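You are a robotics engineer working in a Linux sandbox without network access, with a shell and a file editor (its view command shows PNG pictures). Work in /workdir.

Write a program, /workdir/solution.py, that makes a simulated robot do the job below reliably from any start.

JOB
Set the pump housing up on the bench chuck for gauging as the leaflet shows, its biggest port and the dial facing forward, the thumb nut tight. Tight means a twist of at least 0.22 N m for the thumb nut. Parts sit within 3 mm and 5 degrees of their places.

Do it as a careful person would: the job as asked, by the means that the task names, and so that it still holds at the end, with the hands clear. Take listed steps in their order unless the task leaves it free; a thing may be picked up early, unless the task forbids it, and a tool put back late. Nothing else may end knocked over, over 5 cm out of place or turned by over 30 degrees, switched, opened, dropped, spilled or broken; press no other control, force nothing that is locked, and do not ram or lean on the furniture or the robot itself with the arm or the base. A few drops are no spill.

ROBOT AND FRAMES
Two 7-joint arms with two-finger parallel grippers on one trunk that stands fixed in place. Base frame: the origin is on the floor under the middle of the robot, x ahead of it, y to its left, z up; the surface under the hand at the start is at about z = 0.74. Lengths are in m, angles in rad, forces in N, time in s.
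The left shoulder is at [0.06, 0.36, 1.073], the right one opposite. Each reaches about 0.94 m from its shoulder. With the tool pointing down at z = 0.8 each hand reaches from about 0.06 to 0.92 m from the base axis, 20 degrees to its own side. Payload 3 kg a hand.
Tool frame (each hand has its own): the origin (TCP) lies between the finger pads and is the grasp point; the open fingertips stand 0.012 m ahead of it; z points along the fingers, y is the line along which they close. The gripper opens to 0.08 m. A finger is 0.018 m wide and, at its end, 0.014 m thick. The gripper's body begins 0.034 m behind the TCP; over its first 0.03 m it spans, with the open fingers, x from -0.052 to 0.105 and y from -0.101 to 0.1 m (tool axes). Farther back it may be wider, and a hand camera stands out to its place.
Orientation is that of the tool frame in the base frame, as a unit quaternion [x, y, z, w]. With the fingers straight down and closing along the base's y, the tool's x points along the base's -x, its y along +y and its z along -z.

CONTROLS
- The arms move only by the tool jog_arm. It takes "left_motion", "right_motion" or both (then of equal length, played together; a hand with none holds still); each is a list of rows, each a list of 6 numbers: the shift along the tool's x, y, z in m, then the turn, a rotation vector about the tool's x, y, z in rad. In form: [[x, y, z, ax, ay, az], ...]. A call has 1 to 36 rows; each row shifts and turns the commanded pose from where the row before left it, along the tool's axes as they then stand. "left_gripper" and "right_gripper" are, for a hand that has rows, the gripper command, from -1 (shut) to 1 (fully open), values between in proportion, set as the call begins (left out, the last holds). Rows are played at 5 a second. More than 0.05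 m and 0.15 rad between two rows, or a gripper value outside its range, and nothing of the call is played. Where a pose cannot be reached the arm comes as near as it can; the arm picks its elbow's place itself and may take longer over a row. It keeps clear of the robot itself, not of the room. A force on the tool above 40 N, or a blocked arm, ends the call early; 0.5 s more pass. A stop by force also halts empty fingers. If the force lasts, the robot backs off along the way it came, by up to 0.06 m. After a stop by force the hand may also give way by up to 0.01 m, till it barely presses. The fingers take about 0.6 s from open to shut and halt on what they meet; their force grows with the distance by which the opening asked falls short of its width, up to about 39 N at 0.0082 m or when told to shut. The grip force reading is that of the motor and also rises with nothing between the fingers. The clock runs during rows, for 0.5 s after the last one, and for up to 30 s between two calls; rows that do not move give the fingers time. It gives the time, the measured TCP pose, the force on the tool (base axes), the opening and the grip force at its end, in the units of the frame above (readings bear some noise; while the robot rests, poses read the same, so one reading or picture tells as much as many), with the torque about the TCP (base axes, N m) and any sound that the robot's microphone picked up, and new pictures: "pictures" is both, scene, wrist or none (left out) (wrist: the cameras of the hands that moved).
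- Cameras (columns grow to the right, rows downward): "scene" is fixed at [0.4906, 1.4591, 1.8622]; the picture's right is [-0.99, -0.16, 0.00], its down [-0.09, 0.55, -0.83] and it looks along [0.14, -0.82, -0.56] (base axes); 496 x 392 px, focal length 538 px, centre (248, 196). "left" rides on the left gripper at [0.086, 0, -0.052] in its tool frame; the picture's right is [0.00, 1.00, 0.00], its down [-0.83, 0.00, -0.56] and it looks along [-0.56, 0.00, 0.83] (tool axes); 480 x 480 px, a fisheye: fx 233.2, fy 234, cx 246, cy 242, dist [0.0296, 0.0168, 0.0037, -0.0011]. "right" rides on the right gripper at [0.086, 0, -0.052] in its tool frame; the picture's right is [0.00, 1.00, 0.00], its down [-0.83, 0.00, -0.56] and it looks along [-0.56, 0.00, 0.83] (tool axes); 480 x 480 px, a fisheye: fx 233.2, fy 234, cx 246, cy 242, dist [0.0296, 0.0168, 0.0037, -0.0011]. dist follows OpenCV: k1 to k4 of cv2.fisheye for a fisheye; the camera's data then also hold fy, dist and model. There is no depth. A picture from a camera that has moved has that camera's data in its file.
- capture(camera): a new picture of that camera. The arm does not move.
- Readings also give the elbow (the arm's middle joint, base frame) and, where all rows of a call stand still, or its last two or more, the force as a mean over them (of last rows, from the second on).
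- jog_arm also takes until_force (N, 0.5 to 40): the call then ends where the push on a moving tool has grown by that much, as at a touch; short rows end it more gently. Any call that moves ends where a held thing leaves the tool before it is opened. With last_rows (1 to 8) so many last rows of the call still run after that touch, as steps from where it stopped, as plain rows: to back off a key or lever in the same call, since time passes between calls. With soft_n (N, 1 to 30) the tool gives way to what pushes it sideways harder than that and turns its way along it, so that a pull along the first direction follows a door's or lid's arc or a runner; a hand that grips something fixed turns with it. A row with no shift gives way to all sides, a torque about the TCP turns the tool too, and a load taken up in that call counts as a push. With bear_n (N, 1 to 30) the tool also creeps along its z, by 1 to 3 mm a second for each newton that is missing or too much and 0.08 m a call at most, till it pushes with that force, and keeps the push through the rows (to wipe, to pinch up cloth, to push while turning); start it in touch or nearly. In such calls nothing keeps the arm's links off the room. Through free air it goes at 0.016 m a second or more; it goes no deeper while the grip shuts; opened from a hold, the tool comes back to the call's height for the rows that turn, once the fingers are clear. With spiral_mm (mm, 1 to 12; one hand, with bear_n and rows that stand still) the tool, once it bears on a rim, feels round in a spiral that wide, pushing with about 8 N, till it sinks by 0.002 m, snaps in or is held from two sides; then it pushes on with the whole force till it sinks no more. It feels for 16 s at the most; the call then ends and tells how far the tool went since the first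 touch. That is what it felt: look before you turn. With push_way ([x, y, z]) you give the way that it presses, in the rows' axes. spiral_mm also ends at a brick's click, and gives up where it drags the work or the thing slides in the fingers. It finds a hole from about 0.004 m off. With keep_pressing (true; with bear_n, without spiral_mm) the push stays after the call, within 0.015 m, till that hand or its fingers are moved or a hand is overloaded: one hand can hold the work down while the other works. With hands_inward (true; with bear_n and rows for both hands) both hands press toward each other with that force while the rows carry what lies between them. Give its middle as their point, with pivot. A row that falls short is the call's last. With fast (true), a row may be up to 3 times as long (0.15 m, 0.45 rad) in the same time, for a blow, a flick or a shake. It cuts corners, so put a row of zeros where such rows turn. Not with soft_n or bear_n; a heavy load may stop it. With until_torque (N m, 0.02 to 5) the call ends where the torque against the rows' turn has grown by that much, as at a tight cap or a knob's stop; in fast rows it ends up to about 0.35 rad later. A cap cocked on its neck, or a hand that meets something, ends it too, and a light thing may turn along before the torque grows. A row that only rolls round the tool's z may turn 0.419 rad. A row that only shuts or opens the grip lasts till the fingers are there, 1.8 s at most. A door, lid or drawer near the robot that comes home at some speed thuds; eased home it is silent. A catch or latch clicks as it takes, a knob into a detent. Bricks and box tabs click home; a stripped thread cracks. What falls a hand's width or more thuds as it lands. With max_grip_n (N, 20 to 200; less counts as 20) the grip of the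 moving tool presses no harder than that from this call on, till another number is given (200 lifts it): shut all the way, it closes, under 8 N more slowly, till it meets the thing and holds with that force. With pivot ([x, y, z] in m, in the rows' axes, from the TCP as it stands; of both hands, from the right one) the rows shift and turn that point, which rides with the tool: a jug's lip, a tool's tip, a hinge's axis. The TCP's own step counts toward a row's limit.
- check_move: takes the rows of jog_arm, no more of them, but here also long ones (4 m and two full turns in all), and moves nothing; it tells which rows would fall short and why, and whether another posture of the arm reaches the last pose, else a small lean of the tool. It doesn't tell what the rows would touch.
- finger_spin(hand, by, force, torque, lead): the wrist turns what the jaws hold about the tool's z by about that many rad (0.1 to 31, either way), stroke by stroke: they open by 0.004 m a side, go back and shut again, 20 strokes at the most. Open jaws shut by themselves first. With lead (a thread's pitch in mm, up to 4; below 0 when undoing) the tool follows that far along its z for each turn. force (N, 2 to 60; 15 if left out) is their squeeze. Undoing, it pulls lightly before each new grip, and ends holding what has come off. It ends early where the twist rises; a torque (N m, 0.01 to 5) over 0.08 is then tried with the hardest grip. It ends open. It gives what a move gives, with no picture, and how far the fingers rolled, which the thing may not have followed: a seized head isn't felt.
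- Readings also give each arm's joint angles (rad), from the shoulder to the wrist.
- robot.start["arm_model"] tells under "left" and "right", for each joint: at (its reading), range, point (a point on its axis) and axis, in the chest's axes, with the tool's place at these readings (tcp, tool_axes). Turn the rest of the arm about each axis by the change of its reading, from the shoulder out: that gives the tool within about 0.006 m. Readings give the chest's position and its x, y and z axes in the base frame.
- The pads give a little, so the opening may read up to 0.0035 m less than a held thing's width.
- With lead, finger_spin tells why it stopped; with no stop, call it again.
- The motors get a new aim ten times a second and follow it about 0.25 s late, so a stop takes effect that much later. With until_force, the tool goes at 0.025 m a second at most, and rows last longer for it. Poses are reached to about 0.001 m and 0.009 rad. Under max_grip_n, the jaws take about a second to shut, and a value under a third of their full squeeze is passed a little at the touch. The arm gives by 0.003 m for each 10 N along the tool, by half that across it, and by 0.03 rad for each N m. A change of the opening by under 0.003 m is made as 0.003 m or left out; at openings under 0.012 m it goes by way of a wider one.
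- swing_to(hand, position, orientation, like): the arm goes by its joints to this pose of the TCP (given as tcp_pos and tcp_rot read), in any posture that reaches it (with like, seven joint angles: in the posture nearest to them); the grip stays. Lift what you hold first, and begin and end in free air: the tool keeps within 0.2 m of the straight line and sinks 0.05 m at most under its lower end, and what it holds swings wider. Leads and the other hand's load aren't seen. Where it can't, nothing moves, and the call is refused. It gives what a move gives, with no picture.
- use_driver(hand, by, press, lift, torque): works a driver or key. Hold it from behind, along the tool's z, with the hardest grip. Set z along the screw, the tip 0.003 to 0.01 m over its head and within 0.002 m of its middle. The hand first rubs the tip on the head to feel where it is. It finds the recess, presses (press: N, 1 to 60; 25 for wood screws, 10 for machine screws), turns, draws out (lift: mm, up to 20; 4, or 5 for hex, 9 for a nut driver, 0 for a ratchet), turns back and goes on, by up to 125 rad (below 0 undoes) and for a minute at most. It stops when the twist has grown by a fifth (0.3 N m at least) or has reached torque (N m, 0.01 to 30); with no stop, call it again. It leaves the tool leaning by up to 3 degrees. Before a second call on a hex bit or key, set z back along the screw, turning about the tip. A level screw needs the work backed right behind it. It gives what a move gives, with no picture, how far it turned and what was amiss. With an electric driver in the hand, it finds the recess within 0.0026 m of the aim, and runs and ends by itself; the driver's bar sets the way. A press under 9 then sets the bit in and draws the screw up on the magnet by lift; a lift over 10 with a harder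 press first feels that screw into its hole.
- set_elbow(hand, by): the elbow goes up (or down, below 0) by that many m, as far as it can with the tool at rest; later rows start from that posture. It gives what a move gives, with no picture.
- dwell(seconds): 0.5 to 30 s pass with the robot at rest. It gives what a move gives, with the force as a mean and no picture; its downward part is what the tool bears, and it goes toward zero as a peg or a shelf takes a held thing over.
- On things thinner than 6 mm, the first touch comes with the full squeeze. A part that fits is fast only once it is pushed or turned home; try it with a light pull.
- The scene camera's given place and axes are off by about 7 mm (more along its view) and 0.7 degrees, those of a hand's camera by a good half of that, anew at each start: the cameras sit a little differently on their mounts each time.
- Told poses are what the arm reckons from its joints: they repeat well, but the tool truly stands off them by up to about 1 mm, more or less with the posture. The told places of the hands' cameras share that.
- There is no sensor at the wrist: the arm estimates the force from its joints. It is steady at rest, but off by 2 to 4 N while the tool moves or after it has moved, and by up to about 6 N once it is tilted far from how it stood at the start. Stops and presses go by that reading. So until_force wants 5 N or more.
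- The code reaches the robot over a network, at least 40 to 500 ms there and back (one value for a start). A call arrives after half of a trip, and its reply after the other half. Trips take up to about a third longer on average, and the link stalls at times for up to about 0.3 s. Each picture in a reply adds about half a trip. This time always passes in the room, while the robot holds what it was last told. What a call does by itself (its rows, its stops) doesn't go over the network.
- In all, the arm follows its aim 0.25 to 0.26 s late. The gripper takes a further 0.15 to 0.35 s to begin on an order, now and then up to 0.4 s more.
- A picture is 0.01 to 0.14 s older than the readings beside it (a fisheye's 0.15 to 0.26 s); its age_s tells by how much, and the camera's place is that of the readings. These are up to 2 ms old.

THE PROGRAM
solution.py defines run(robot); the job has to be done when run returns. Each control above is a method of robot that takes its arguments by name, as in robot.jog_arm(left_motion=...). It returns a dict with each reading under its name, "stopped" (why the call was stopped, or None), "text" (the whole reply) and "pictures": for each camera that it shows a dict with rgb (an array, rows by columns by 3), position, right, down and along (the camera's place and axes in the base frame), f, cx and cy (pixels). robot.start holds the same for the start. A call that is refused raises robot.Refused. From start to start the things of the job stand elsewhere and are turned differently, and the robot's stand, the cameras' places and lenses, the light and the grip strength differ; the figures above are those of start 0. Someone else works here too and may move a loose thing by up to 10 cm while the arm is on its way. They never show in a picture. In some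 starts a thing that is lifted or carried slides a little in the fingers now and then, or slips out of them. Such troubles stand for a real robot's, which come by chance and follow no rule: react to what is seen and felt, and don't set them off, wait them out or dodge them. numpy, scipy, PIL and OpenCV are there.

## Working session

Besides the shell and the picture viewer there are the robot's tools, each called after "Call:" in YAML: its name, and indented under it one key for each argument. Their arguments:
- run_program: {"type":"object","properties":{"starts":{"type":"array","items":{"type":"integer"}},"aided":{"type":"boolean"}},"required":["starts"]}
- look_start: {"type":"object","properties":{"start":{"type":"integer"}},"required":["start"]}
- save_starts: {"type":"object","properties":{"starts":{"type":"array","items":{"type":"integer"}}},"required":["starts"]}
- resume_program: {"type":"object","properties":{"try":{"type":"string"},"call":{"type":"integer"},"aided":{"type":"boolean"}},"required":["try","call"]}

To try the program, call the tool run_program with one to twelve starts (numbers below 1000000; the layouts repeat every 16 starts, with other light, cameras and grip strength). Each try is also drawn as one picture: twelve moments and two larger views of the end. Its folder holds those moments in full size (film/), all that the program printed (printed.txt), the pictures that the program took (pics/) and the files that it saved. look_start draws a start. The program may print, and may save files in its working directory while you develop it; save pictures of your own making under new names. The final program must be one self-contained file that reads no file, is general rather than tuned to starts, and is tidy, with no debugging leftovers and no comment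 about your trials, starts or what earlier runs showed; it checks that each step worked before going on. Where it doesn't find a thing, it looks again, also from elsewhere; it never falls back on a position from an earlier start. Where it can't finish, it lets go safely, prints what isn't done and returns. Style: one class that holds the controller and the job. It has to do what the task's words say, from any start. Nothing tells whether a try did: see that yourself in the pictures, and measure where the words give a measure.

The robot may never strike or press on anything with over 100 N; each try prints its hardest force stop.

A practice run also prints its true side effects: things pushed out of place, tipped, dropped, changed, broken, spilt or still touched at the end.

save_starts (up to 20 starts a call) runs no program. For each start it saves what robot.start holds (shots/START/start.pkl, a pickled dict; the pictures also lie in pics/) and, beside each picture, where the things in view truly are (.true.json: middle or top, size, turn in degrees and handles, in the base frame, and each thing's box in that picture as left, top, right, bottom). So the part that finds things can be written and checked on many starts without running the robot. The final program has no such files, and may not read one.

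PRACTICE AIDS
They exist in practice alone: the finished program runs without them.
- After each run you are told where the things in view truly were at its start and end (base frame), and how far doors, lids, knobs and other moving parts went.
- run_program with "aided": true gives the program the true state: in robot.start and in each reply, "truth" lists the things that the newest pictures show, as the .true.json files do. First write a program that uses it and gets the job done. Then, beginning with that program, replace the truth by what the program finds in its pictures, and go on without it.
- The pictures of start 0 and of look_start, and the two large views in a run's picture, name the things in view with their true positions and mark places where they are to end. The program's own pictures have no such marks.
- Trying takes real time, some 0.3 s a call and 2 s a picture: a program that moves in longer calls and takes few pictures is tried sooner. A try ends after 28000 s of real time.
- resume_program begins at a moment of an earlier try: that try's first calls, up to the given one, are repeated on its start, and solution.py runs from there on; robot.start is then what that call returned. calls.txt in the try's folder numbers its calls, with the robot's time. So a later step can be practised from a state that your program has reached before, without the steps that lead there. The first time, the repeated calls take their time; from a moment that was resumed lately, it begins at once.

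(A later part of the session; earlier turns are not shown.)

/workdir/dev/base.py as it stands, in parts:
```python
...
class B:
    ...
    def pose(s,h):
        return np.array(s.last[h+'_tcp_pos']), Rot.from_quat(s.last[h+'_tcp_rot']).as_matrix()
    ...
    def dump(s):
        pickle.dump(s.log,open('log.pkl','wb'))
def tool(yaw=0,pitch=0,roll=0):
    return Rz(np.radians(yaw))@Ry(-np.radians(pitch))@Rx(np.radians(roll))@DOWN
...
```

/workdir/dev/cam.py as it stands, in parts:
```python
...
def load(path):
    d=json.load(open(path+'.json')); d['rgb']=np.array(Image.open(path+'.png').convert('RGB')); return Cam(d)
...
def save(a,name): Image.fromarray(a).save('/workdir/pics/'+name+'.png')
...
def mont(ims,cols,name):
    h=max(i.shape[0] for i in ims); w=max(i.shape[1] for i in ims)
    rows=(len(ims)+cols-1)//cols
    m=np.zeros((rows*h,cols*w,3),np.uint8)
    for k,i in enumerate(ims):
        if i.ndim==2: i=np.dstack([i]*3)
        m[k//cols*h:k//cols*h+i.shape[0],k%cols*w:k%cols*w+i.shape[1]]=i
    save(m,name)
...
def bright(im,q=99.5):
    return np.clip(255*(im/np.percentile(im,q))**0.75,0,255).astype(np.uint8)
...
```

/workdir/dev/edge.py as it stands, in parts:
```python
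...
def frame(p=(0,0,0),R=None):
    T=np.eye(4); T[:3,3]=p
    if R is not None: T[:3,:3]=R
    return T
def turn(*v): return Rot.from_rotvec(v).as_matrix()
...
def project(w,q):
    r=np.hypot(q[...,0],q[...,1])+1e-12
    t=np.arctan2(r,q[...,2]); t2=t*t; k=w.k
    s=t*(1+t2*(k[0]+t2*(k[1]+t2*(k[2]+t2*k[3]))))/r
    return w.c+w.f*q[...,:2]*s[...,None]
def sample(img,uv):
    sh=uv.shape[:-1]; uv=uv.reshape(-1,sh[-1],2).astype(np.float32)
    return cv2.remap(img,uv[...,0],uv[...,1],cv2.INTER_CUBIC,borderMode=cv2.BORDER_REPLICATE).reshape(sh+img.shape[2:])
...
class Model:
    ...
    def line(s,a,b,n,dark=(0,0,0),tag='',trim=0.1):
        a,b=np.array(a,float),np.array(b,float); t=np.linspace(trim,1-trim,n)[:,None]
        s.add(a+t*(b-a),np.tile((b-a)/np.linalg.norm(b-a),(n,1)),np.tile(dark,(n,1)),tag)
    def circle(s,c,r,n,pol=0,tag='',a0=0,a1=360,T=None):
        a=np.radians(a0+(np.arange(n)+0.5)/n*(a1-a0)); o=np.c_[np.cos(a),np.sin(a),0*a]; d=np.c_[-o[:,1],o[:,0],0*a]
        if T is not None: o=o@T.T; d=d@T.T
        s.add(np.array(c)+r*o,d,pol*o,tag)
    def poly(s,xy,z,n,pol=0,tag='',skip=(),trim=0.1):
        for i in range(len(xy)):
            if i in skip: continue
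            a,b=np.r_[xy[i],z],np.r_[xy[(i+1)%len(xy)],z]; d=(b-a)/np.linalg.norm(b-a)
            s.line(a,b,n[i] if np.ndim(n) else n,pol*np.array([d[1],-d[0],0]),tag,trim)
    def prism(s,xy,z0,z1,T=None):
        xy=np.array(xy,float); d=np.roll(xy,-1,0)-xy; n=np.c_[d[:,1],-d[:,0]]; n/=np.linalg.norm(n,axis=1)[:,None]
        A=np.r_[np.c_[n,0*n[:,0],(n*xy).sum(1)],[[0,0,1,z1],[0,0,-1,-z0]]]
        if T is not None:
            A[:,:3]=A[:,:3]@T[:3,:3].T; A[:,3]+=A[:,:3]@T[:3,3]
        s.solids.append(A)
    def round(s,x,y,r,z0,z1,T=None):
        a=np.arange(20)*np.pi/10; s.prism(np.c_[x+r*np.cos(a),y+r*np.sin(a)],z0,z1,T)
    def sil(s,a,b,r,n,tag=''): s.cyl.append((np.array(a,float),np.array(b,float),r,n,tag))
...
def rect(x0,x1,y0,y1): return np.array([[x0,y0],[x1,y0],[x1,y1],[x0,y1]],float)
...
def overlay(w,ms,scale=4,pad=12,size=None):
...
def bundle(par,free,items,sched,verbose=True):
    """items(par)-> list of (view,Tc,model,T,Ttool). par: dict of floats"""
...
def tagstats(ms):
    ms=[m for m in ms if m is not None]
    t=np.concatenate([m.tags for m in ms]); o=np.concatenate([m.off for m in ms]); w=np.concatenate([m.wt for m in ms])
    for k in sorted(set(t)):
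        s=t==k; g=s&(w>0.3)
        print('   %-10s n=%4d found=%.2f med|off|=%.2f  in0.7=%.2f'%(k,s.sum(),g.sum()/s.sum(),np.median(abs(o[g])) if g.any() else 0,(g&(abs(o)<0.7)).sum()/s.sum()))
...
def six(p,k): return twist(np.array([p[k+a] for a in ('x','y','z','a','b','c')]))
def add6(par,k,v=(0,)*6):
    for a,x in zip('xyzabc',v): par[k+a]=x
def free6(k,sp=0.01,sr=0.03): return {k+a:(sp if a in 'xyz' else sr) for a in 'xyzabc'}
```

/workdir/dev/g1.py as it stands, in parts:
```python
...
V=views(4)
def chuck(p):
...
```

View /workdir/pics/a.png

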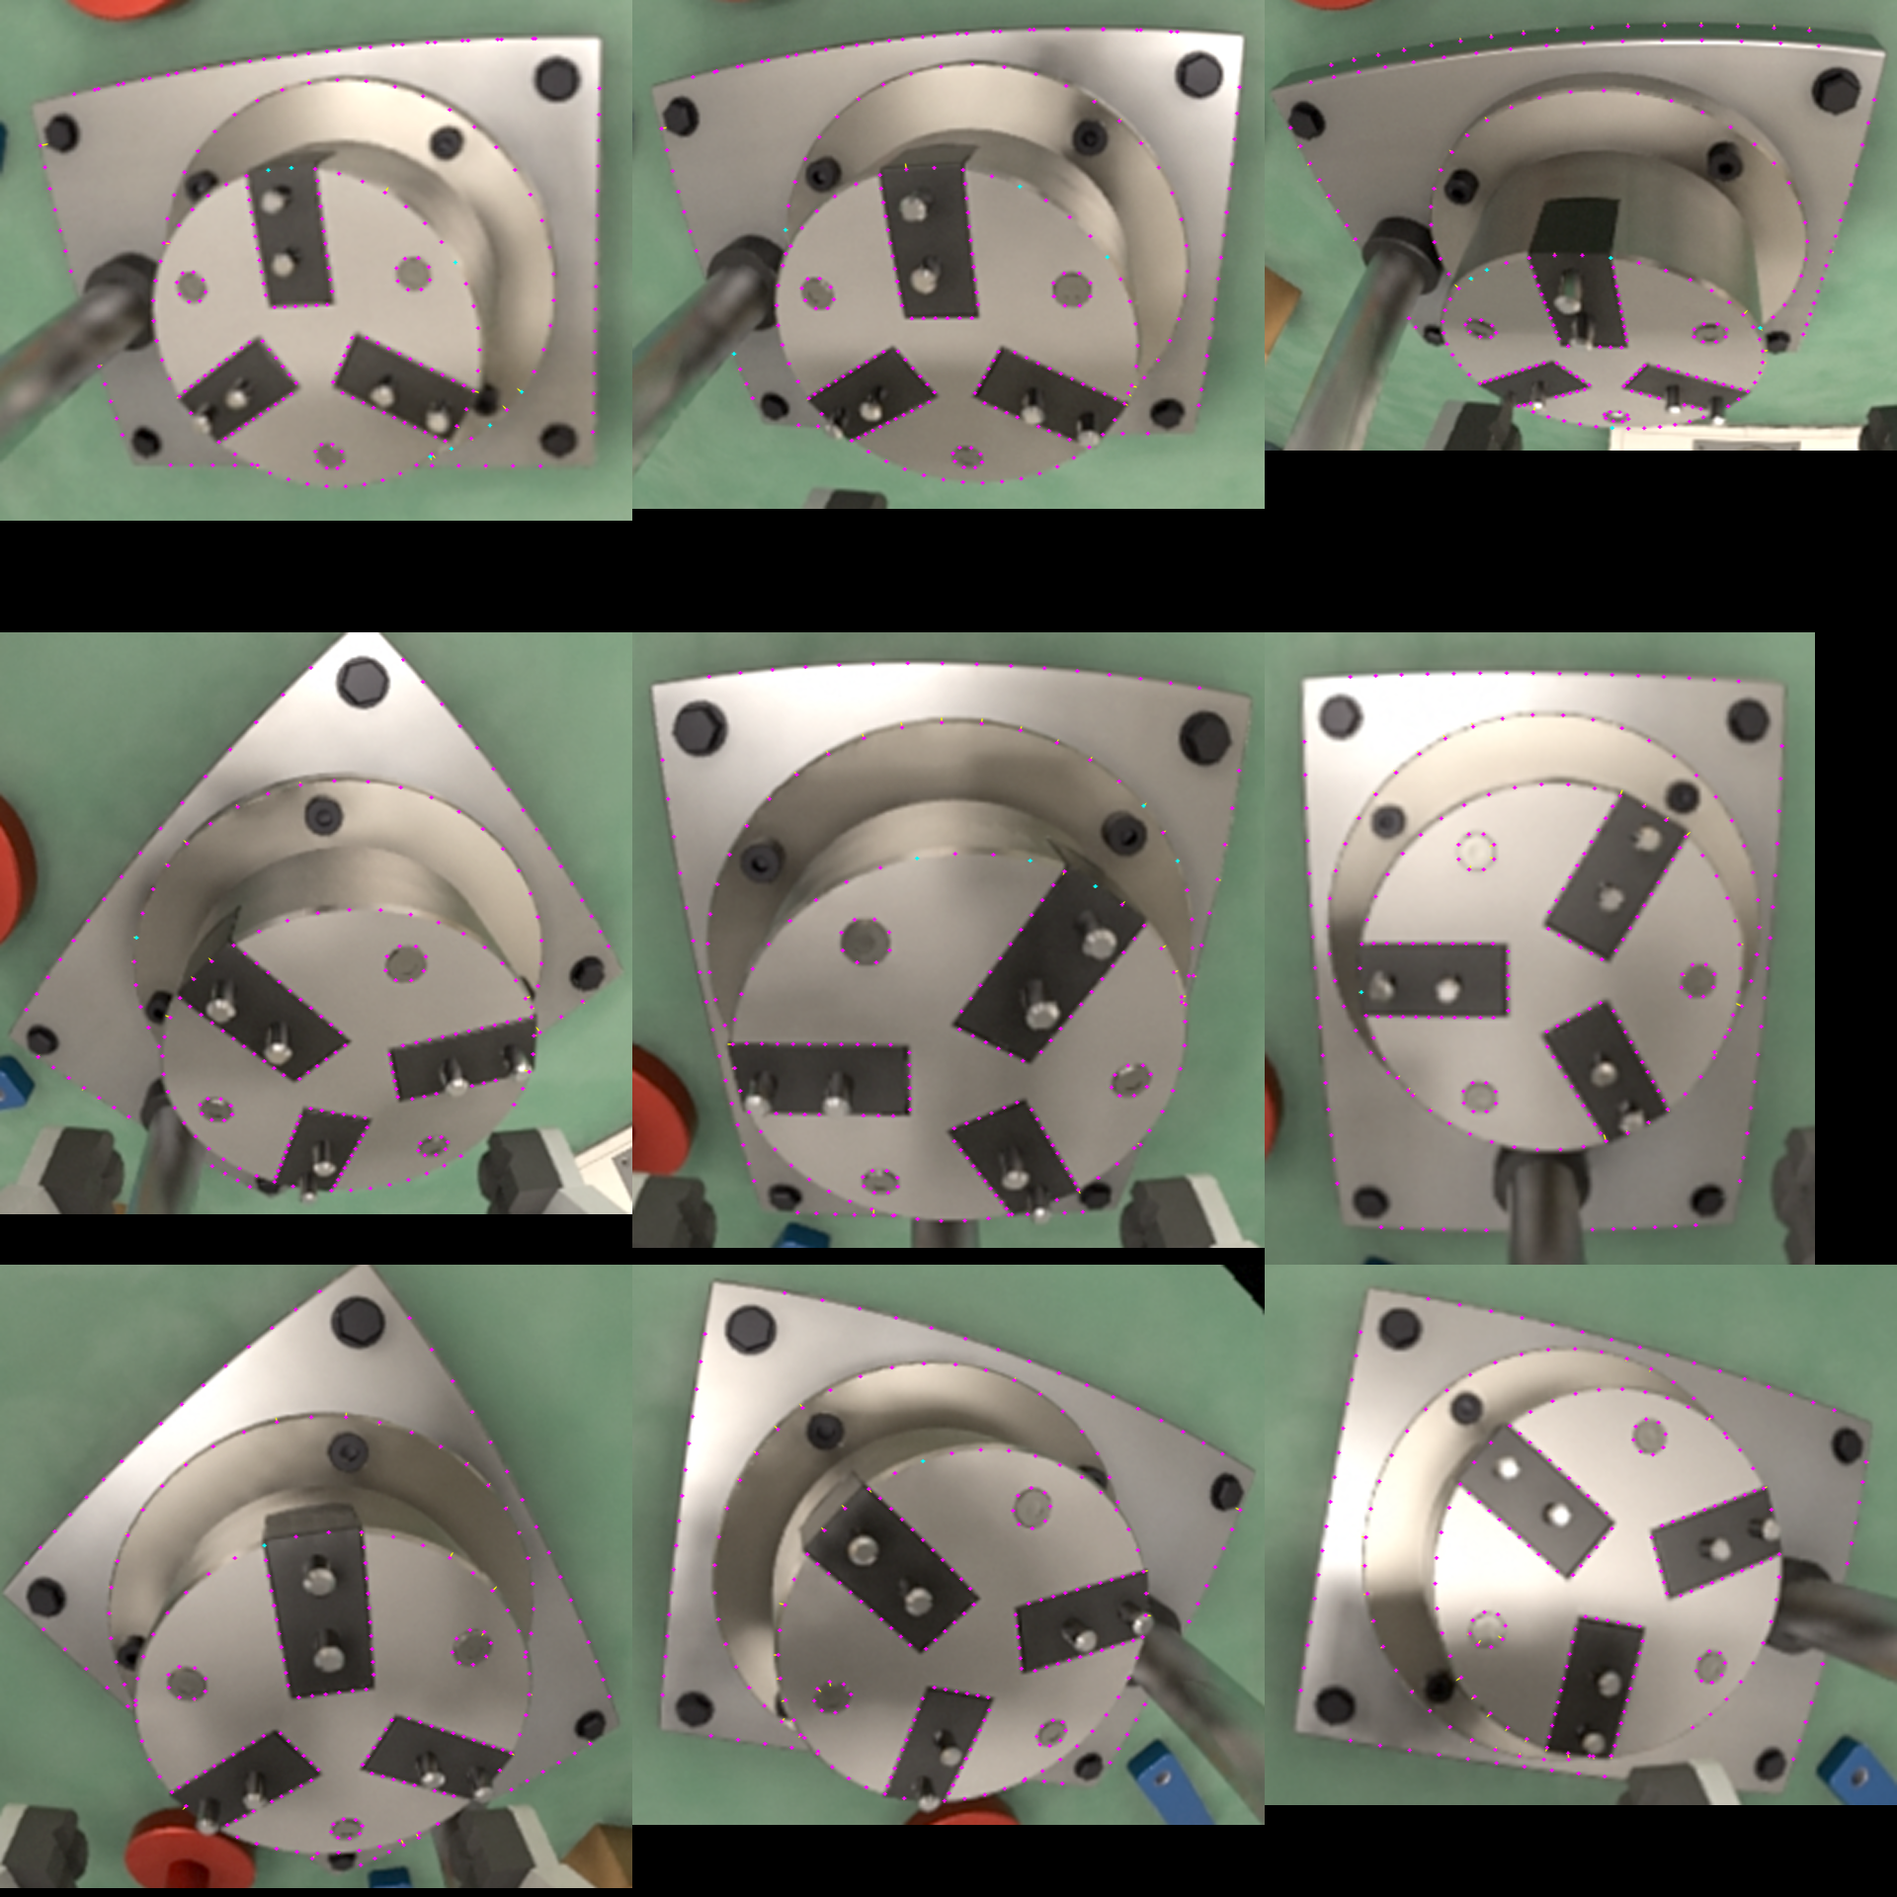

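```bash
cd /workdir/dev; cat > g3.py <<'EOF'
from g1 import *
par=pickle.load(open('par.pkl','rb'))
NOM=frame((0.086,0,-0.052),np.array([[0,1,0],[-np.cos(np.radians(34.2)),0,-np.sin(np.radians(34.2))],[-np.sin(np.radians(34.2)),0,np.cos(np.radians(34.2))]]).T)
def cam(w,p): return w.tool@NOM@six(p,'L' if w.hand=='left' else 'R')
def chuck2(p):
    m=chuck(p); zt=p['zt']
    for k in range(3):
        R=turn(0,0,np.pi+k*2*np.pi/3)[:2,:2]
        for r in (p['r1'],p['r2']):
            c=R@[r,0]; m.sil([*c,zt+0.003],[*c,zt+0.007],p['pr'],3,'pin'); m.circle([*c,zt+p['ph']],p['pt'],8,0,'pintop')
    for x in (1,-1):
        for y in (p['by1'],-p['by0']):
            m.circle([x*p['bx'],y,p['bz']],p['bs'],10,-1,'bolt'); m.round(x*p['bx'],y,0.006,p['pz'],p['pz']+0.006)
    m.solids=[A for A in m.solids if not (len(A)==22 and (abs(A[0,3]-A[10,3])>0.01 and A[20,3]>0.07))]
    return m
def post(p):
    m=Model(); y=-p['py']; z=p['tz']
    m.sil([0,y,z-0.07],[0,y,z-0.004],p['tr'],12,'shaft'); m.circle([0,y,z],p['tq'],24,0,'shoulder'); m.round(0,y,p['tq'],0,z)
    s=p['sq']; xy=rect(-s,s,y-s,y+s)
    m.poly(xy,z,4,0,'sqfoot',trim=0.2); m.prism(xy,z,z+p['sh'])
    for a in xy: m.line([*a,z],[*a,z+p['sh']],4,tag='sqside',trim=0.25)
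    s=p['s2']; m.poly(rect(-s,s,y-s,y+s),z+p['sh2'],4,0,'sqtop',trim=0.2)
    m.sil([0,y,z+0.015],[0,y,z+0.026],p['dr'],5,'stud'); m.circle([0,y,z+p['dh']],p['dt'],10,0,'studtop'); m.round(0,y,0.0035,z,z+p['dh'])
    return m
def pads(p,width):
    m=Model()
    for sg in (1,-1):
        a,b=sg*(width/2+p['fa']),sg*(width/2+p['fb'])
        x=p['fx']
        m.line([x,a,p['f1']],[x,b,p['f1']],5,(0,0,-1),'tip',0.2)
        m.line([-x,a,p['f0']],[-x,b,p['f0']],5,(1,0,0),'heel',0.2)
        m.line([x,b,p['f0']],[x,b,p['f1']],8,(0,-sg,0),'back',0.15)
        m.line([x,b,p['f0']],[-x,b,p['f0']],6,(0,-sg,0),'top',0.15)
    return m
par.update(r1=0.027,r2=0.045,pr=0.003,ph=0.01,pt=0.0025,bx=0.07,by1=0.075,by0=0.115,bz=0.0165,bs=0.0075,py=0.1,tz=0.222,tr=0.0125,tq=0.012,sq=0.006,sh=0.011,s2=0.005,sh2=0.012,dr=0.004,dh=0.03,dt=0.0033,
  fa=0,fb=0.0095,fx=0.0088,f1=0.0112,f0=-0.007,Cx=0.76,Cy=0.02,Cc=0,zt=0.0735,pz=0.0155,fz=0.029)
add6(par,'L',(0,0.0034,0.0015,0,0.003,-0.004)); add6(par,'R')
G=dict(zt=.01,mi=.01,mw=.01,sr=.01,ss=.01,br=.01,fz=.01,fr=.01,px=.01,py0=.01,py1=.01,pz=.01)
G2={k:.005 for k in 'r1 r2 pr ph pt bx by1 by0 bz bs'.split()}
def it_l(p):
    m=chuck2(p); return [(V[i],cam(V[i],p),m,six(p,'C'),V[i].tool) for i in use]
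def it_r(p):
    m=chuck2(p); return [(V[i],cam(V[i],p),m,six(p,'C'),V[i].tool) for i in (38,39,42,46,47,48,54,55,56,57,58,59,60)]
def it_p(p):
    m=post(p); return [(V[i],cam(V[i],p),m,six(p,'C'),V[i].tool) for i in (54,55,56,57,58,59,60)]
def it_f(p,ids=(0,1,2,3,4,33,34,35,36,37)):
    return [(V[i],cam(V[i],p),pads(p,V[i].width),V[i].tool,None) for i in ids]
if __name__=='__main__':
    bundle(par,{**free6('L'),'Cx':.01,'Cy':.01,'Cz':.01,'Cc':.05},it_l,[(6,2),(4,1),(3,1)])
    it,ms=bundle(par,{**free6('L'),'Cx':.01,'Cy':.01,'Cc':.05,**G,**G2},it_l,[(5,2),(4,1),(3,1),(3,.7),(2.5,.5)])
    tagstats(ms)
    mont([overlay(i[0],[m],size=640) for i,m in zip(it,ms)][1:7],3,'a')
    it,ms=bundle(par,free6('R'),it_r,[(8,3),(6,2),(5,2),(4,1),(3,1),(3,.7),(2.5,.5)])
    tagstats(ms)
    it,ms=bundle(par,{k:.005 for k in 'py tz'.split()},it_p,[(6,2),(4,1),(3,1)])
    it,ms=bundle(par,{k:.005 for k in 'py tz tr tq sq s2 sh2 dr dh dt'.split()},it_p,[(4,1),(3,1),(3,.7),(2.5,.5)])
    tagstats(ms)
    ims=[overlay(i[0],[m],size=480) for i,m in zip(it,ms)]
    it,ms=bundle(par,{k:.005 for k in 'fb fx f1 f0'.split()},it_f,[(6,2),(4,1),(3,1),(3,.7),(2.5,.5)])
    tagstats(ms)
    ims+=[overlay(i[0],[m],size=480) for i,m in zip(it,ms)][1::2]
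    mont(ims,4,'b')
    pickle.dump(par,open('par2.pkl','wb'))
EOF
python3 g3.py
```

```text
n 3126 median |r| 0.308
Lx=0.24(0.05)  Ly=3.14(0.08)  Lz=1.48(0.07)  La=1.45(0.28)  Lb=3.27(0.28)  Lc=-4.86(0.41)  Cx=760.08(0.02)  Cy=20.12(0.01)  Cz=740.12(0.08)  Cc=1.17(0.50)
n 3134 median |r| 0.213
Lx=0.21(0.05)  Ly=2.53(0.09)  Lz=1.47(0.11)  La=-1.31(0.36)  Lb=3.24(0.30)  Lc=-3.72(0.44)  Cx=760.10(0.02)  Cy=20.08(0.02)  Cc=0.07(0.53)  zt=73.27(0.10)  mi=12.15(0.03)  mw=10.65(0.02)  sr=41.00(0.05)  ss=5.06(0.03)  br=53.37(0.04)  fz=28.76(0.15)  fr=74.24(0.05)  px=83.69(0.06)  py0=129.45(0.18)  py1=89.02(0.06)  pz=15.30(0.14)  r1=28.04(0.04)  r2=46.05(0.04)  pr=2.23(0.03)  ph=9.08(0.04)  pt=2.94(0.02)  bx=70.06(0.06)  by1=75.01(0.06)  by0=115.11(0.16)  bz=16.90(0.15)  bs=7.83(0.03)
   body       n= 419 found=0.97 med|off|=0.26  in0.7=0.77
   bolt       n= 289 found=1.00 med|off|=0.18  in0.7=0.97
   flange     n= 271 found=0.96 med|off|=0.61  in0.7=0.57
   foot       n=  48 found=1.00 med|off|=0.22  in0.7=0.77
   master     n= 700 found=0.99 med|off|=0.09  in0.7=0.98
   pin        n= 315 found=1.00 med|off|=0.76  in0.7=0.44
   pintop     n= 416 found=0.99 med|off|=0.31  in0.7=0.81
   plate      n= 461 found=0.99 med|off|=0.18  in0.7=0.87
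   screw      n= 216 found=1.00 med|off|=0.22  in0.7=0.94
n 3079 median |r| 0.409
Rx=-1.60(0.15)  Ry=2.66(0.13)  Rz=-7.49(0.07)  Ra=8.15(0.43)  Rb=4.54(0.49)  Rc=5.61(0.22)
   body       n= 363 found=0.88 med|off|=0.37  in0.7=0.63
   bolt       n= 298 found=0.98 med|off|=0.39  in0.7=0.73
   flange     n= 305 found=0.82 med|off|=0.51  in0.7=0.53
   foot       n= 200 found=0.95 med|off|=0.47  in0.7=0.62
   master     n= 575 found=0.93 med|off|=0.27  in0.7=0.87
   pin        n= 264 found=0.94 med|off|=0.66  in0.7=0.48
   pintop     n= 352 found=0.94 med|off|=0.55  in0.7=0.57
   plate      n= 539 found=0.95 med|off|=0.43  in0.7=0.70
   screw      n= 184 found=0.86 med|off|=0.31  in0.7=0.71
n 676 median |r| 0.558
py=96.60(0.03)  tz=223.41(0.05)
n 682 median |r| 0.386
py=96.44(0.03)  tz=224.91(0.08)  tr=12.78(0.03)  tq=12.95(0.04)  sq=5.99(0.04)  s2=5.93(0.05)  sh2=11.39(0.12)  dr=3.85(0.05)  dh=29.00(0.11)  dt=2.98(0.05)
   shaft      n= 168 found=0.98 med|off|=0.26  in0.7=0.85
   shoulder   n= 142 found=0.98 med|off|=0.51  in0.7=0.66
   sqfoot     n=  57 found=0.82 med|off|=0.44  in0.7=0.63
   sqside     n=  85 found=0.91 med|off|=0.44  in0.7=0.73
   sqtop      n=  91 found=0.96 med|off|=0.38  in0.7=0.74
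   stud       n=  70 found=0.96 med|off|=0.53  in0.7=0.56
   studtop    n=  70 found=0.99 med|off|=0.39  in0.7=0.77
n 480 median |r| 0.34
fb=8.59(0.02)  fx=9.97(0.06)  f1=7.86(0.06)  f0=-5.31(0.03)
   back       n= 160 found=1.00 med|off|=0.62  in0.7=0.54
   heel       n= 100 found=1.00 med|off|=0.31  in0.7=0.95
   tip        n= 100 found=0.99 med|off|=0.15  in0.7=0.99
   top        n= 120 found=0.86 med|off|=0.48  in0.7=0.59
```

View /workdir/pics/b.png

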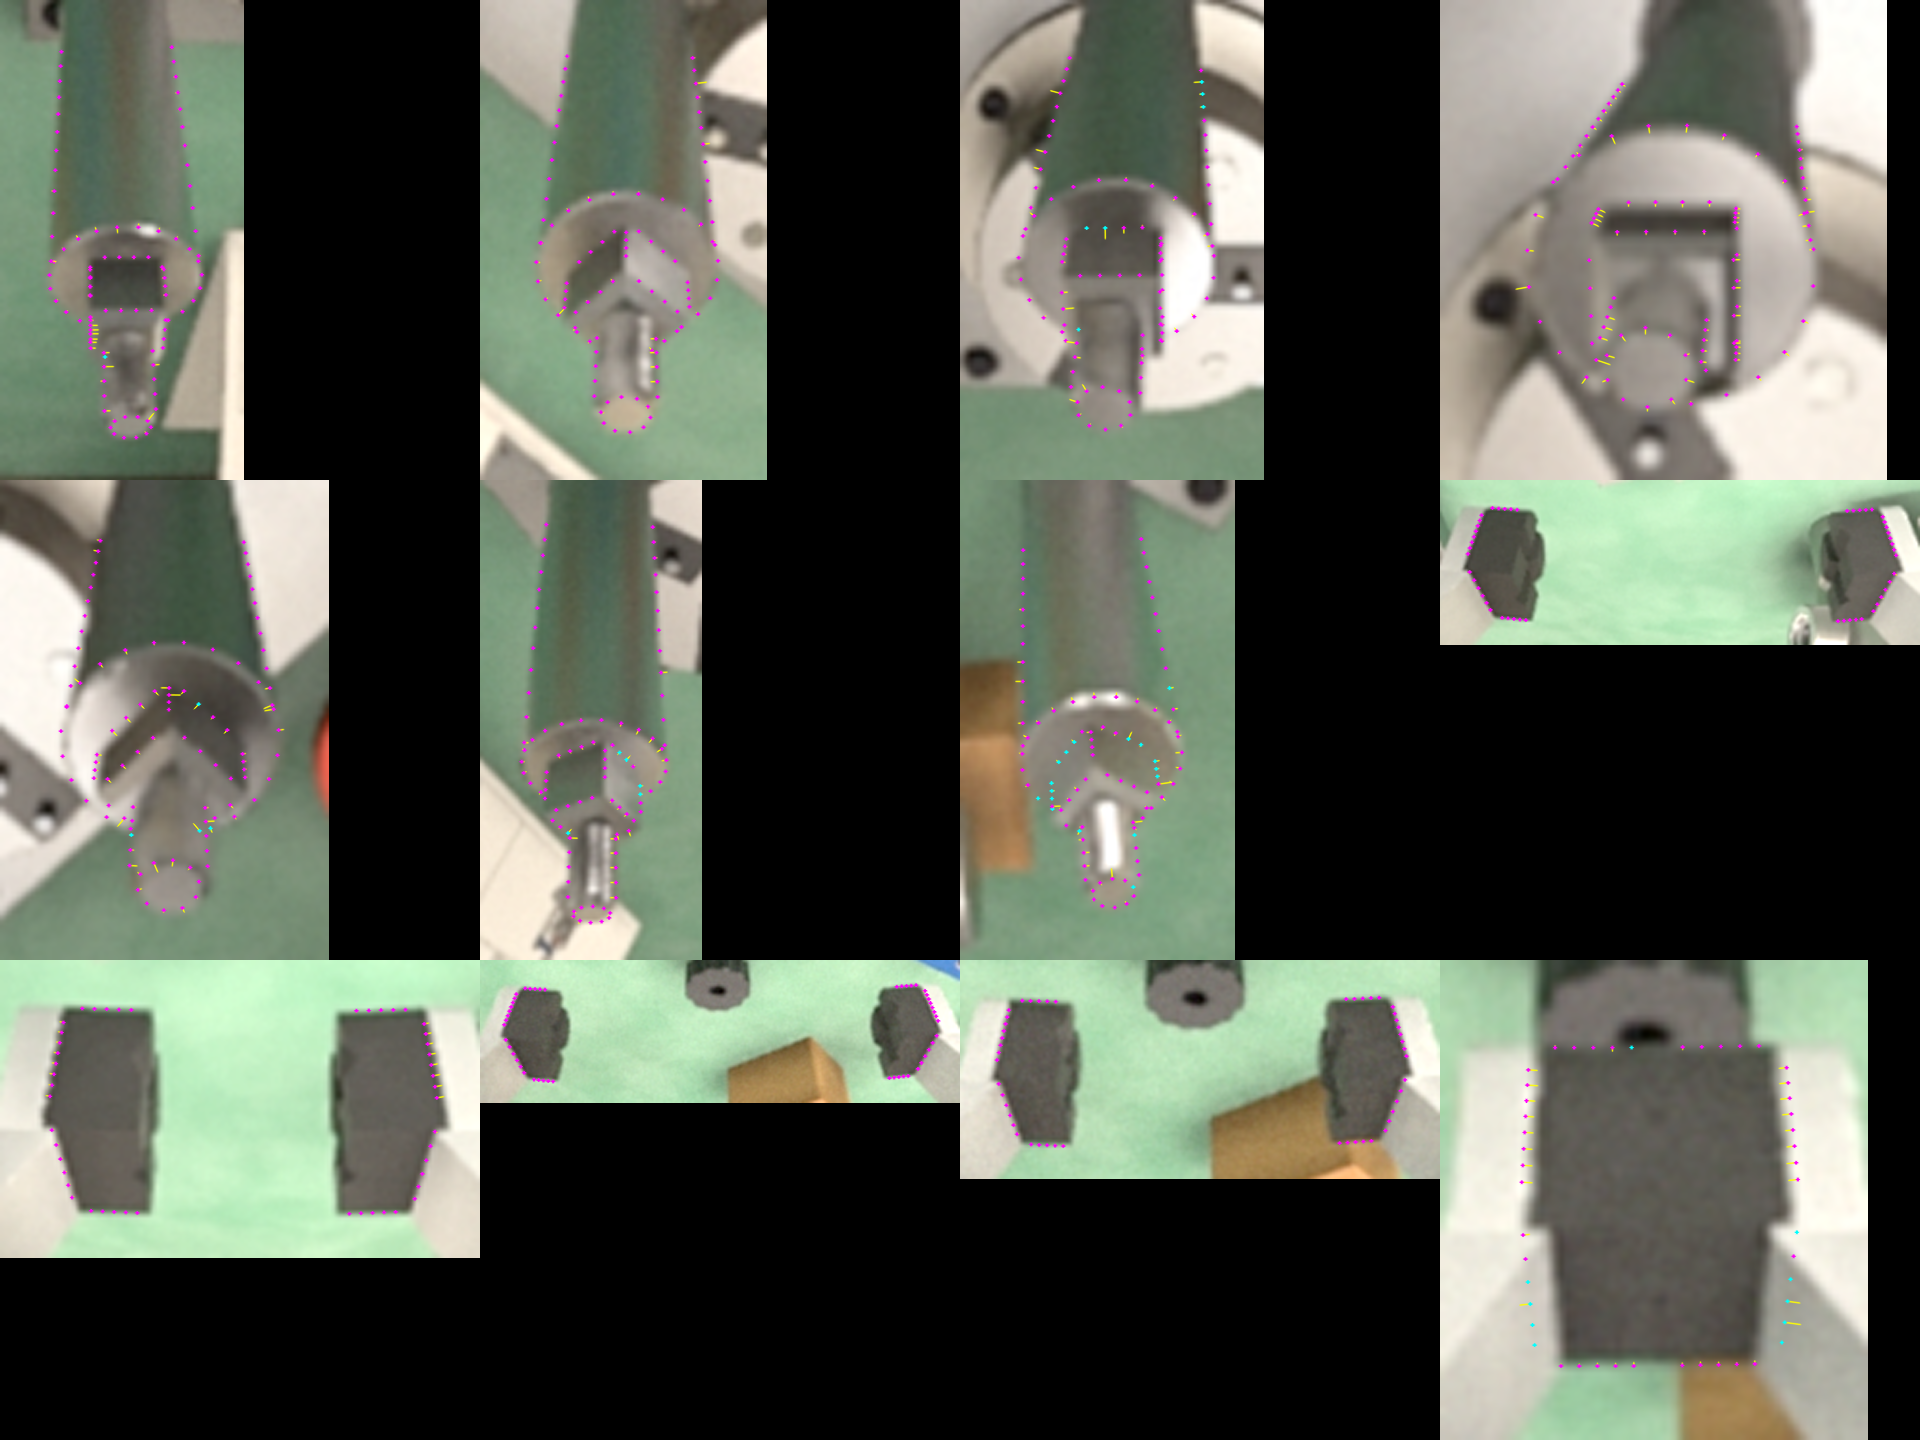

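```bash
cd /workdir/dev; cat > g4.py <<'EOF'
import g3
from g3 import *
par=pickle.load(open('par2.pkl','rb'))
ids=(38,39,42,46,47,48,54,55,56,57,58,59,60)
add6(par,'D'); add6(par,'E')
for mode in ('tcp','told'):
    def base(w): return w.tool@NOM if mode=='tcp' else w.told
    for hand,k,d,idl in (('left','L','E',use),('right','R','D',ids)):
        def it(p):
            m=chuck2(p); mp=post(p); C=frame((0.76,0.02,0.74))@six(p,d)
            return [(V[i],base(V[i])@six(p,k),m,C,V[i].tool) for i in idl]+[(V[i],base(V[i])@six(p,k),mp,C,V[i].tool) for i in idl if i>=54]
        p=dict(par)
        print(mode,hand)
        _,ms=bundle(p,{**free6(k),**free6(d),**({'py':.01,'tz':.01} if hand=='right' else {})},it,[(4,1),(3,1),(3,.7),(2.5,.5)])
        print('   master med',np.median(np.concatenate([abs(m.off[(m.tags=='master')&(m.wt>0.3)]) for m in ms if m is not None])))
EOF
python3 g4.py
```

```text
tcp left
n 3134 median |r| 0.212
Lx=0.24(0.05)  Ly=2.39(0.08)  Lz=1.57(0.08)  La=-1.79(0.31)  Lb=3.07(0.31)  Lc=-3.63(0.43)  Ex=0.08(0.03)  Ey=0.03(0.02)  Ez=-0.00(0.09)  Ea=-0.88(0.31)  Eb=0.54(0.35)  Ec=-0.17(0.52)
   master med 0.09561298787593842
tcp right
n 3760 median |r| 0.356
Rx=-1.66(0.07)  Ry=2.40(0.11)  Rz=-7.73(0.11)  Ra=6.92(0.33)  Rb=6.14(0.34)  Rc=3.86(0.33)  Dx=-0.09(0.05)  Dy=0.95(0.04)  Dz=-0.32(0.13)  Da=1.22(0.49)  Db=-0.08(0.27)  Dc=-0.73(0.54)  py=97.02(0.10)  tz=225.50(0.10)
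   master med 0.17587430775165558
told left
n 3146 median |r| 0.233
Lx=0.17(0.05)  Ly=2.73(0.08)  Lz=1.88(0.08)  La=-0.87(0.31)  Lb=5.08(0.31)  Lc=-8.95(0.43)  Ex=0.21(0.03)  Ey=0.50(0.02)  Ez=-1.61(0.09)  Ea=2.25(0.32)  Eb=2.14(0.36)  Ec=4.59(0.52)
   master med 0.12294308841228485
told right
n 3767 median |r| 0.343
Rx=-2.11(0.07)  Ry=2.91(0.11)  Rz=-7.13(0.11)  Ra=8.84(0.33)  Rb=10.12(0.35)  Rc=-1.03(0.33)  Dx=-1.39(0.05)  Dy=1.88(0.04)  Dz=-0.72(0.13)  Da=2.58(0.49)  Db=0.91(0.27)  Dc=3.67(0.54)  py=97.20(0.10)  tz=225.82(0.10)
   master med 0.1913282722234726
```

```bash
cd /workdir/dev; cat > g5.py <<'EOF'
from g3 import *
import sys
par=pickle.load(open('par2.pkl','rb'))
add6(par,'L',(0.00024,0.0025,0.0015,-0.0014,0.0031,-0.0037)); add6(par,'R',(-0.00166,0.0024,-0.0077,0.0069,0.0061,0.0039))
def jaw(p):
    m=Model(); w=p['w']; h=p['h']; x0=p['x0']; x1=p['x1']; x2=p['x2']
    xy=np.array([[x0,-w],[x1,-w],[x2,0],[x1,w],[x0,w]])
    m.poly(xy,h,[10,3,3,10,6],0,'top'); m.poly(xy,0,[10,3,3,10,6],0,'foot'); m.prism(xy,0,h)
    for a in xy: m.line([*a,0],[*a,h],4,tag='side',trim=0.2)
    for x in (-0.009,0.009): m.circle([x,0,h],p['hr'],12,-1,'hole')
    a=np.radians([-1,-0.5,0,0.5,1])*p['na']*1000; cx=0.037
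    n=np.r_[np.c_[cx-p['nr']*np.cos(a),-p['nr']*np.sin(a)],[[p['nx'],-p['ny']],[p['nx'],p['ny']]]]
    m.poly(n,p['nh'],[2,2,2,2,3,2,3],0,'nose',trim=0.25); m.prism(n,h,p['nh'])
    for a in n[[0,4]]: m.line([*a,h],[*a,p['nh']],4,tag='noseside',trim=0.2)
    return m
def housing(p):
    m=Model(); h=p['h']
    m.circle([0,0,h],p['ri'],48,0,'bore')
    for k in range(5):
        a=p[f'a{k}']; r=p[f'r{k}']
        m.circle([r*np.cos(a),r*np.sin(a),h],p['hr'],8,-1,'hole')
    A=np.degrees([p[f'a{k}'] for k in range(5)]); A=np.r_[A,A[0]+360]
    for a,b in zip(A[:-1],A[1:]):
        if b-a>40: m.circle([0,0,h],p['ro'],10,0,'rim',a+14,b-14)
    return m
def nut(p):
    m=Model(); h=p['h']
    m.circle([0,0,h],p['hr'],12,-1,'hole'); m.circle([0,0,h],p['r'],36,0,'rim'); m.circle([0,0,p['z0']],p['r'],36,0,'low'); m.round(0,0,p['r'],p['z0'],h)
    m.sil([0,0,p['z0']+0.002],[0,0,h-0.002],p['rs'],5,'side'); m.circle([0,0,0],p['rc'],20,0,'collar'); m.round(0,0,p['rc'],0,h)
    return m
def arm(p):
    m=Model(); h=p['h']; w=p['w']; xy=rect(p['x0'],p['x1'],-w,w)
    for z,tag in ((h,'top'),(0,'foot')):
        m.poly(xy,z,[20,4,20,4],0,tag,skip=(1,3),trim=0.05); m.poly(xy,z,[20,4,20,4],0,tag,skip=(0,2),trim=0.25)
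    m.prism(xy,0,h)
    s=p['so']; m.poly(rect(-s,s,-s,s),h,4,1,'sqout',trim=0.2)
    s=p['si']; m.poly(rect(-s,s,-s,s),h-0.001,4,-1,'sqin',trim=0.2)
    m.solids[0][4,3]-=0.001
    m.circle([p['hx'],0,h],p['hr'],10,0,'hole')
    return m
def disc(p):
    m=Model()
    m.circle([0,0,p['h']],p['r'],40,0,'top'); m.circle([0,0,0],p['r0'],40,0,'foot'); m.round(0,0,p['r'],0,p['h'])
    m.circle([0,0,p['H']],p['st'],16,0,'cap'); m.sil([0,0,p['h']+0.005],[0,0,p['H']-0.003],p['s'],10,'stem'); m.round(0,0,p['s'],0,p['H'])
    return m
FACE=turn(0,np.pi/2,0)
def dial(p):
    m=Model(); z=p['z']
    m.circle([-p['f'],0,z],p['ri'],36,1,'face',T=FACE); m.circle([-p['f2'],0,z],p['ro'],36,-1,'bezel',T=FACE,a0=-90,a1=90); m.circle([-p['f3'],0,z],p['ro'],24,-1,'bezel2',T=FACE,a0=100,a1=260)
    m.circle([p['b'],0,z],p['rb'],36,0,'back',T=FACE)
    m.round(0,0,0.027,-0.009,0.011,frame((0,0,z),FACE))
    m.sil([0,0,z+0.03],[0,0,z+0.036],p['cr'],3,'cap'); m.circle([0,0,z+p['ch']],p['ct'],8,0,'captop')
    return m
def run(fn,ids,g,pose,free,name,fix=()):
    p=dict(par); p.update(g); add6(p,'O',(*pose[:3],0,0,np.radians(pose[3])))
    def it(q):
        m=fn(q); return [(V[i],cam(V[i],q),m,six(q,'O'),V[i].tool) for i in ids]
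    F={k:.01 if k!='Oc' else .1 for k in free}
    bundle(p,F,it,[(6,2),(4,1.5)],False)
    its,ms=bundle(p,{**F,**{k:(.05 if k[0]=='a' else .003) for k in g if k not in fix}},it,[(5,2),(4,1),(3,1),(3,.7),(2.5,.5)])
    tagstats(ms)
    return [overlay(i[0],[m],size=470) for i,m in zip(its,ms) if m is not None]
if __name__=='__main__':
    a=run(jaw,range(15,23),dict(w=0.0105,h=0.016,x0=-0.018,x1=0.026,x2=0.032,hr=0.004,nr=0.017,na=0.032,nx=0.029,ny=0.003,nh=0.028),(0.6695,0.2245,0.74,111),['Ox','Oy','Oz','Oc'],'jaw')
    b=run(nut,range(38,42),dict(h=0.028,hr=0.0045,r=0.0165,z0=0.01,rs=0.017,rc=0.01),(0.686,-0.30,0.74,0),['Ox','Oy'],'nut')
    c=run(arm,range(42,46),dict(h=0.014,w=0.013,x0=-0.015,x1=0.112,so=0.008,si=0.0065,hx=0.097,hr=0.005),(0.6385,-0.2404,0.74,61),['Ox','Oy','Oc'],'arm')
    mont(a+b+c,4,'a')
    a=run(disc,range(46,49),dict(h=0.014,r=0.0365,r0=0.0365,H=0.07,st=0.011,s=0.011),(0.617,-0.054,0.74,0),['Ox','Oy'],'disc')
    b=run(dial,range(49,54),dict(z=0.08,f=0.0105,ri=0.026,f2=0.01,f3=0.004,ro=0.0285,b=0.012,rb=0.027,cr=0.004,ch=0.039,ct=0.0035),(0.81,-0.248,0.74,35),['Ox','Oy','Oc'],'dial')
    mont(a+b,4,'b')
    w=V[26]; T=cam(w,par)
    from cam import Cam, top
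    for i in (26,30):
        w=V[i]; T=cam(w,par); n=700; g=(np.mgrid[:n,:n].transpose(1,2,0)-n/2)*0.0002
        P=np.dstack([0.766-g[...,0],0.37-g[...,1],0*g[...,0]+0.828])
        save(bright(sample(w.rgb,project(w,app(inv(T),P)))),f'c{i}')
EOF
python3 g5.py
```

```text
n 776 median |r| 0.396
Ox=669.50(0.02)  Oy=225.18(0.04)  Oz=740.72(0.09)  Oc=1933.57(1.35)  w=10.15(0.03)  h=16.72(0.09)  x0=-17.96(0.06)  x1=25.85(0.09)  x2=31.78(0.08)  hr=3.69(0.03)  nr=17.39(0.06)  na=30.35(0.24)  nx=28.51(0.10)  ny=2.47(0.17)  nh=28.24(0.10)
   foot       n=  80 found=0.94 med|off|=0.26  in0.7=0.86
   hole       n= 186 found=1.00 med|off|=0.34  in0.7=0.77
   nose       n= 128 found=0.96 med|off|=0.36  in0.7=0.79
   noseside   n=  53 found=0.94 med|off|=1.07  in0.7=0.30
   side       n=  93 found=0.90 med|off|=0.38  in0.7=0.72
   top        n= 237 found=0.99 med|off|=0.46  in0.7=0.78
n 329 median |r| 0.488
Ox=686.14(0.05)  Oy=-299.25(0.04)  h=28.11(0.06)  hr=4.44(0.06)  r=16.36(0.04)  z0=12.91(0.13)  rs=16.79(0.05)  rc=10.34(0.10)
   collar     n=  23 found=1.00 med|off|=0.31  in0.7=0.74
   hole       n=  48 found=1.00 med|off|=0.39  in0.7=0.88
   low        n=  74 found=1.00 med|off|=0.65  in0.7=0.53
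   rim        n= 144 found=1.00 med|off|=0.57  in0.7=0.59
   side       n=  40 found=1.00 med|off|=0.23  in0.7=0.95
n 398 median |r| 0.234
Ox=638.73(0.04)  Oy=-239.19(0.04)  Oc=1056.45(0.67)  h=14.14(0.06)  w=12.73(0.03)  x0=-14.89(0.09)  x1=111.36(0.16)  so=7.55(0.04)  si=5.92(0.05)  hx=96.64(0.12)  hr=4.02(0.07)
   foot       n=  44 found=1.00 med|off|=0.49  in0.7=0.57
   hole       n=  40 found=1.00 med|off|=0.20  in0.7=0.97
   sqin       n=  64 found=1.00 med|off|=0.23  in0.7=0.91
   sqout      n=  64 found=0.98 med|off|=0.15  in0.7=0.95
   top        n= 186 found=1.00 med|off|=0.24  in0.7=0.96
n 213 median |r| 0.394
Ox=617.02(0.08)  Oy=-53.91(0.05)  h=17.45(0.14)  r=36.25(0.06)  r0=35.12(1.50)  H=70.25(0.11)  st=11.54(0.08)  s=11.58(0.06)
   cap        n=  48 found=0.98 med|off|=0.39  in0.7=0.67
   stem       n=  60 found=1.00 med|off|=0.37  in0.7=0.75
   top        n= 105 found=1.00 med|off|=0.39  in0.7=0.68
n 534 median |r| 0.267
Ox=810.26(0.09)  Oy=-247.17(0.07)  Oc=611.04(1.88)  z=84.27(0.05)  f=11.90(0.12)  ri=25.25(0.04)  f2=12.05(0.14)  f3=5.63(0.14)  ro=27.64(0.06)  b=10.64(1.50)  rb=25.94(1.50)  cr=3.68(0.09)  ch=34.74(0.12)  ct=3.87(0.10)
   bezel      n= 180 found=0.83 med|off|=0.30  in0.7=0.65
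   bezel2     n= 110 found=0.95 med|off|=0.54  in0.7=0.58
   cap        n=  28 found=0.96 med|off|=0.71  in0.7=0.46
   captop     n=  36 found=0.97 med|off|=0.36  in0.7=0.75
   face       n= 180 found=0.96 med|off|=0.13  in0.7=0.93
```

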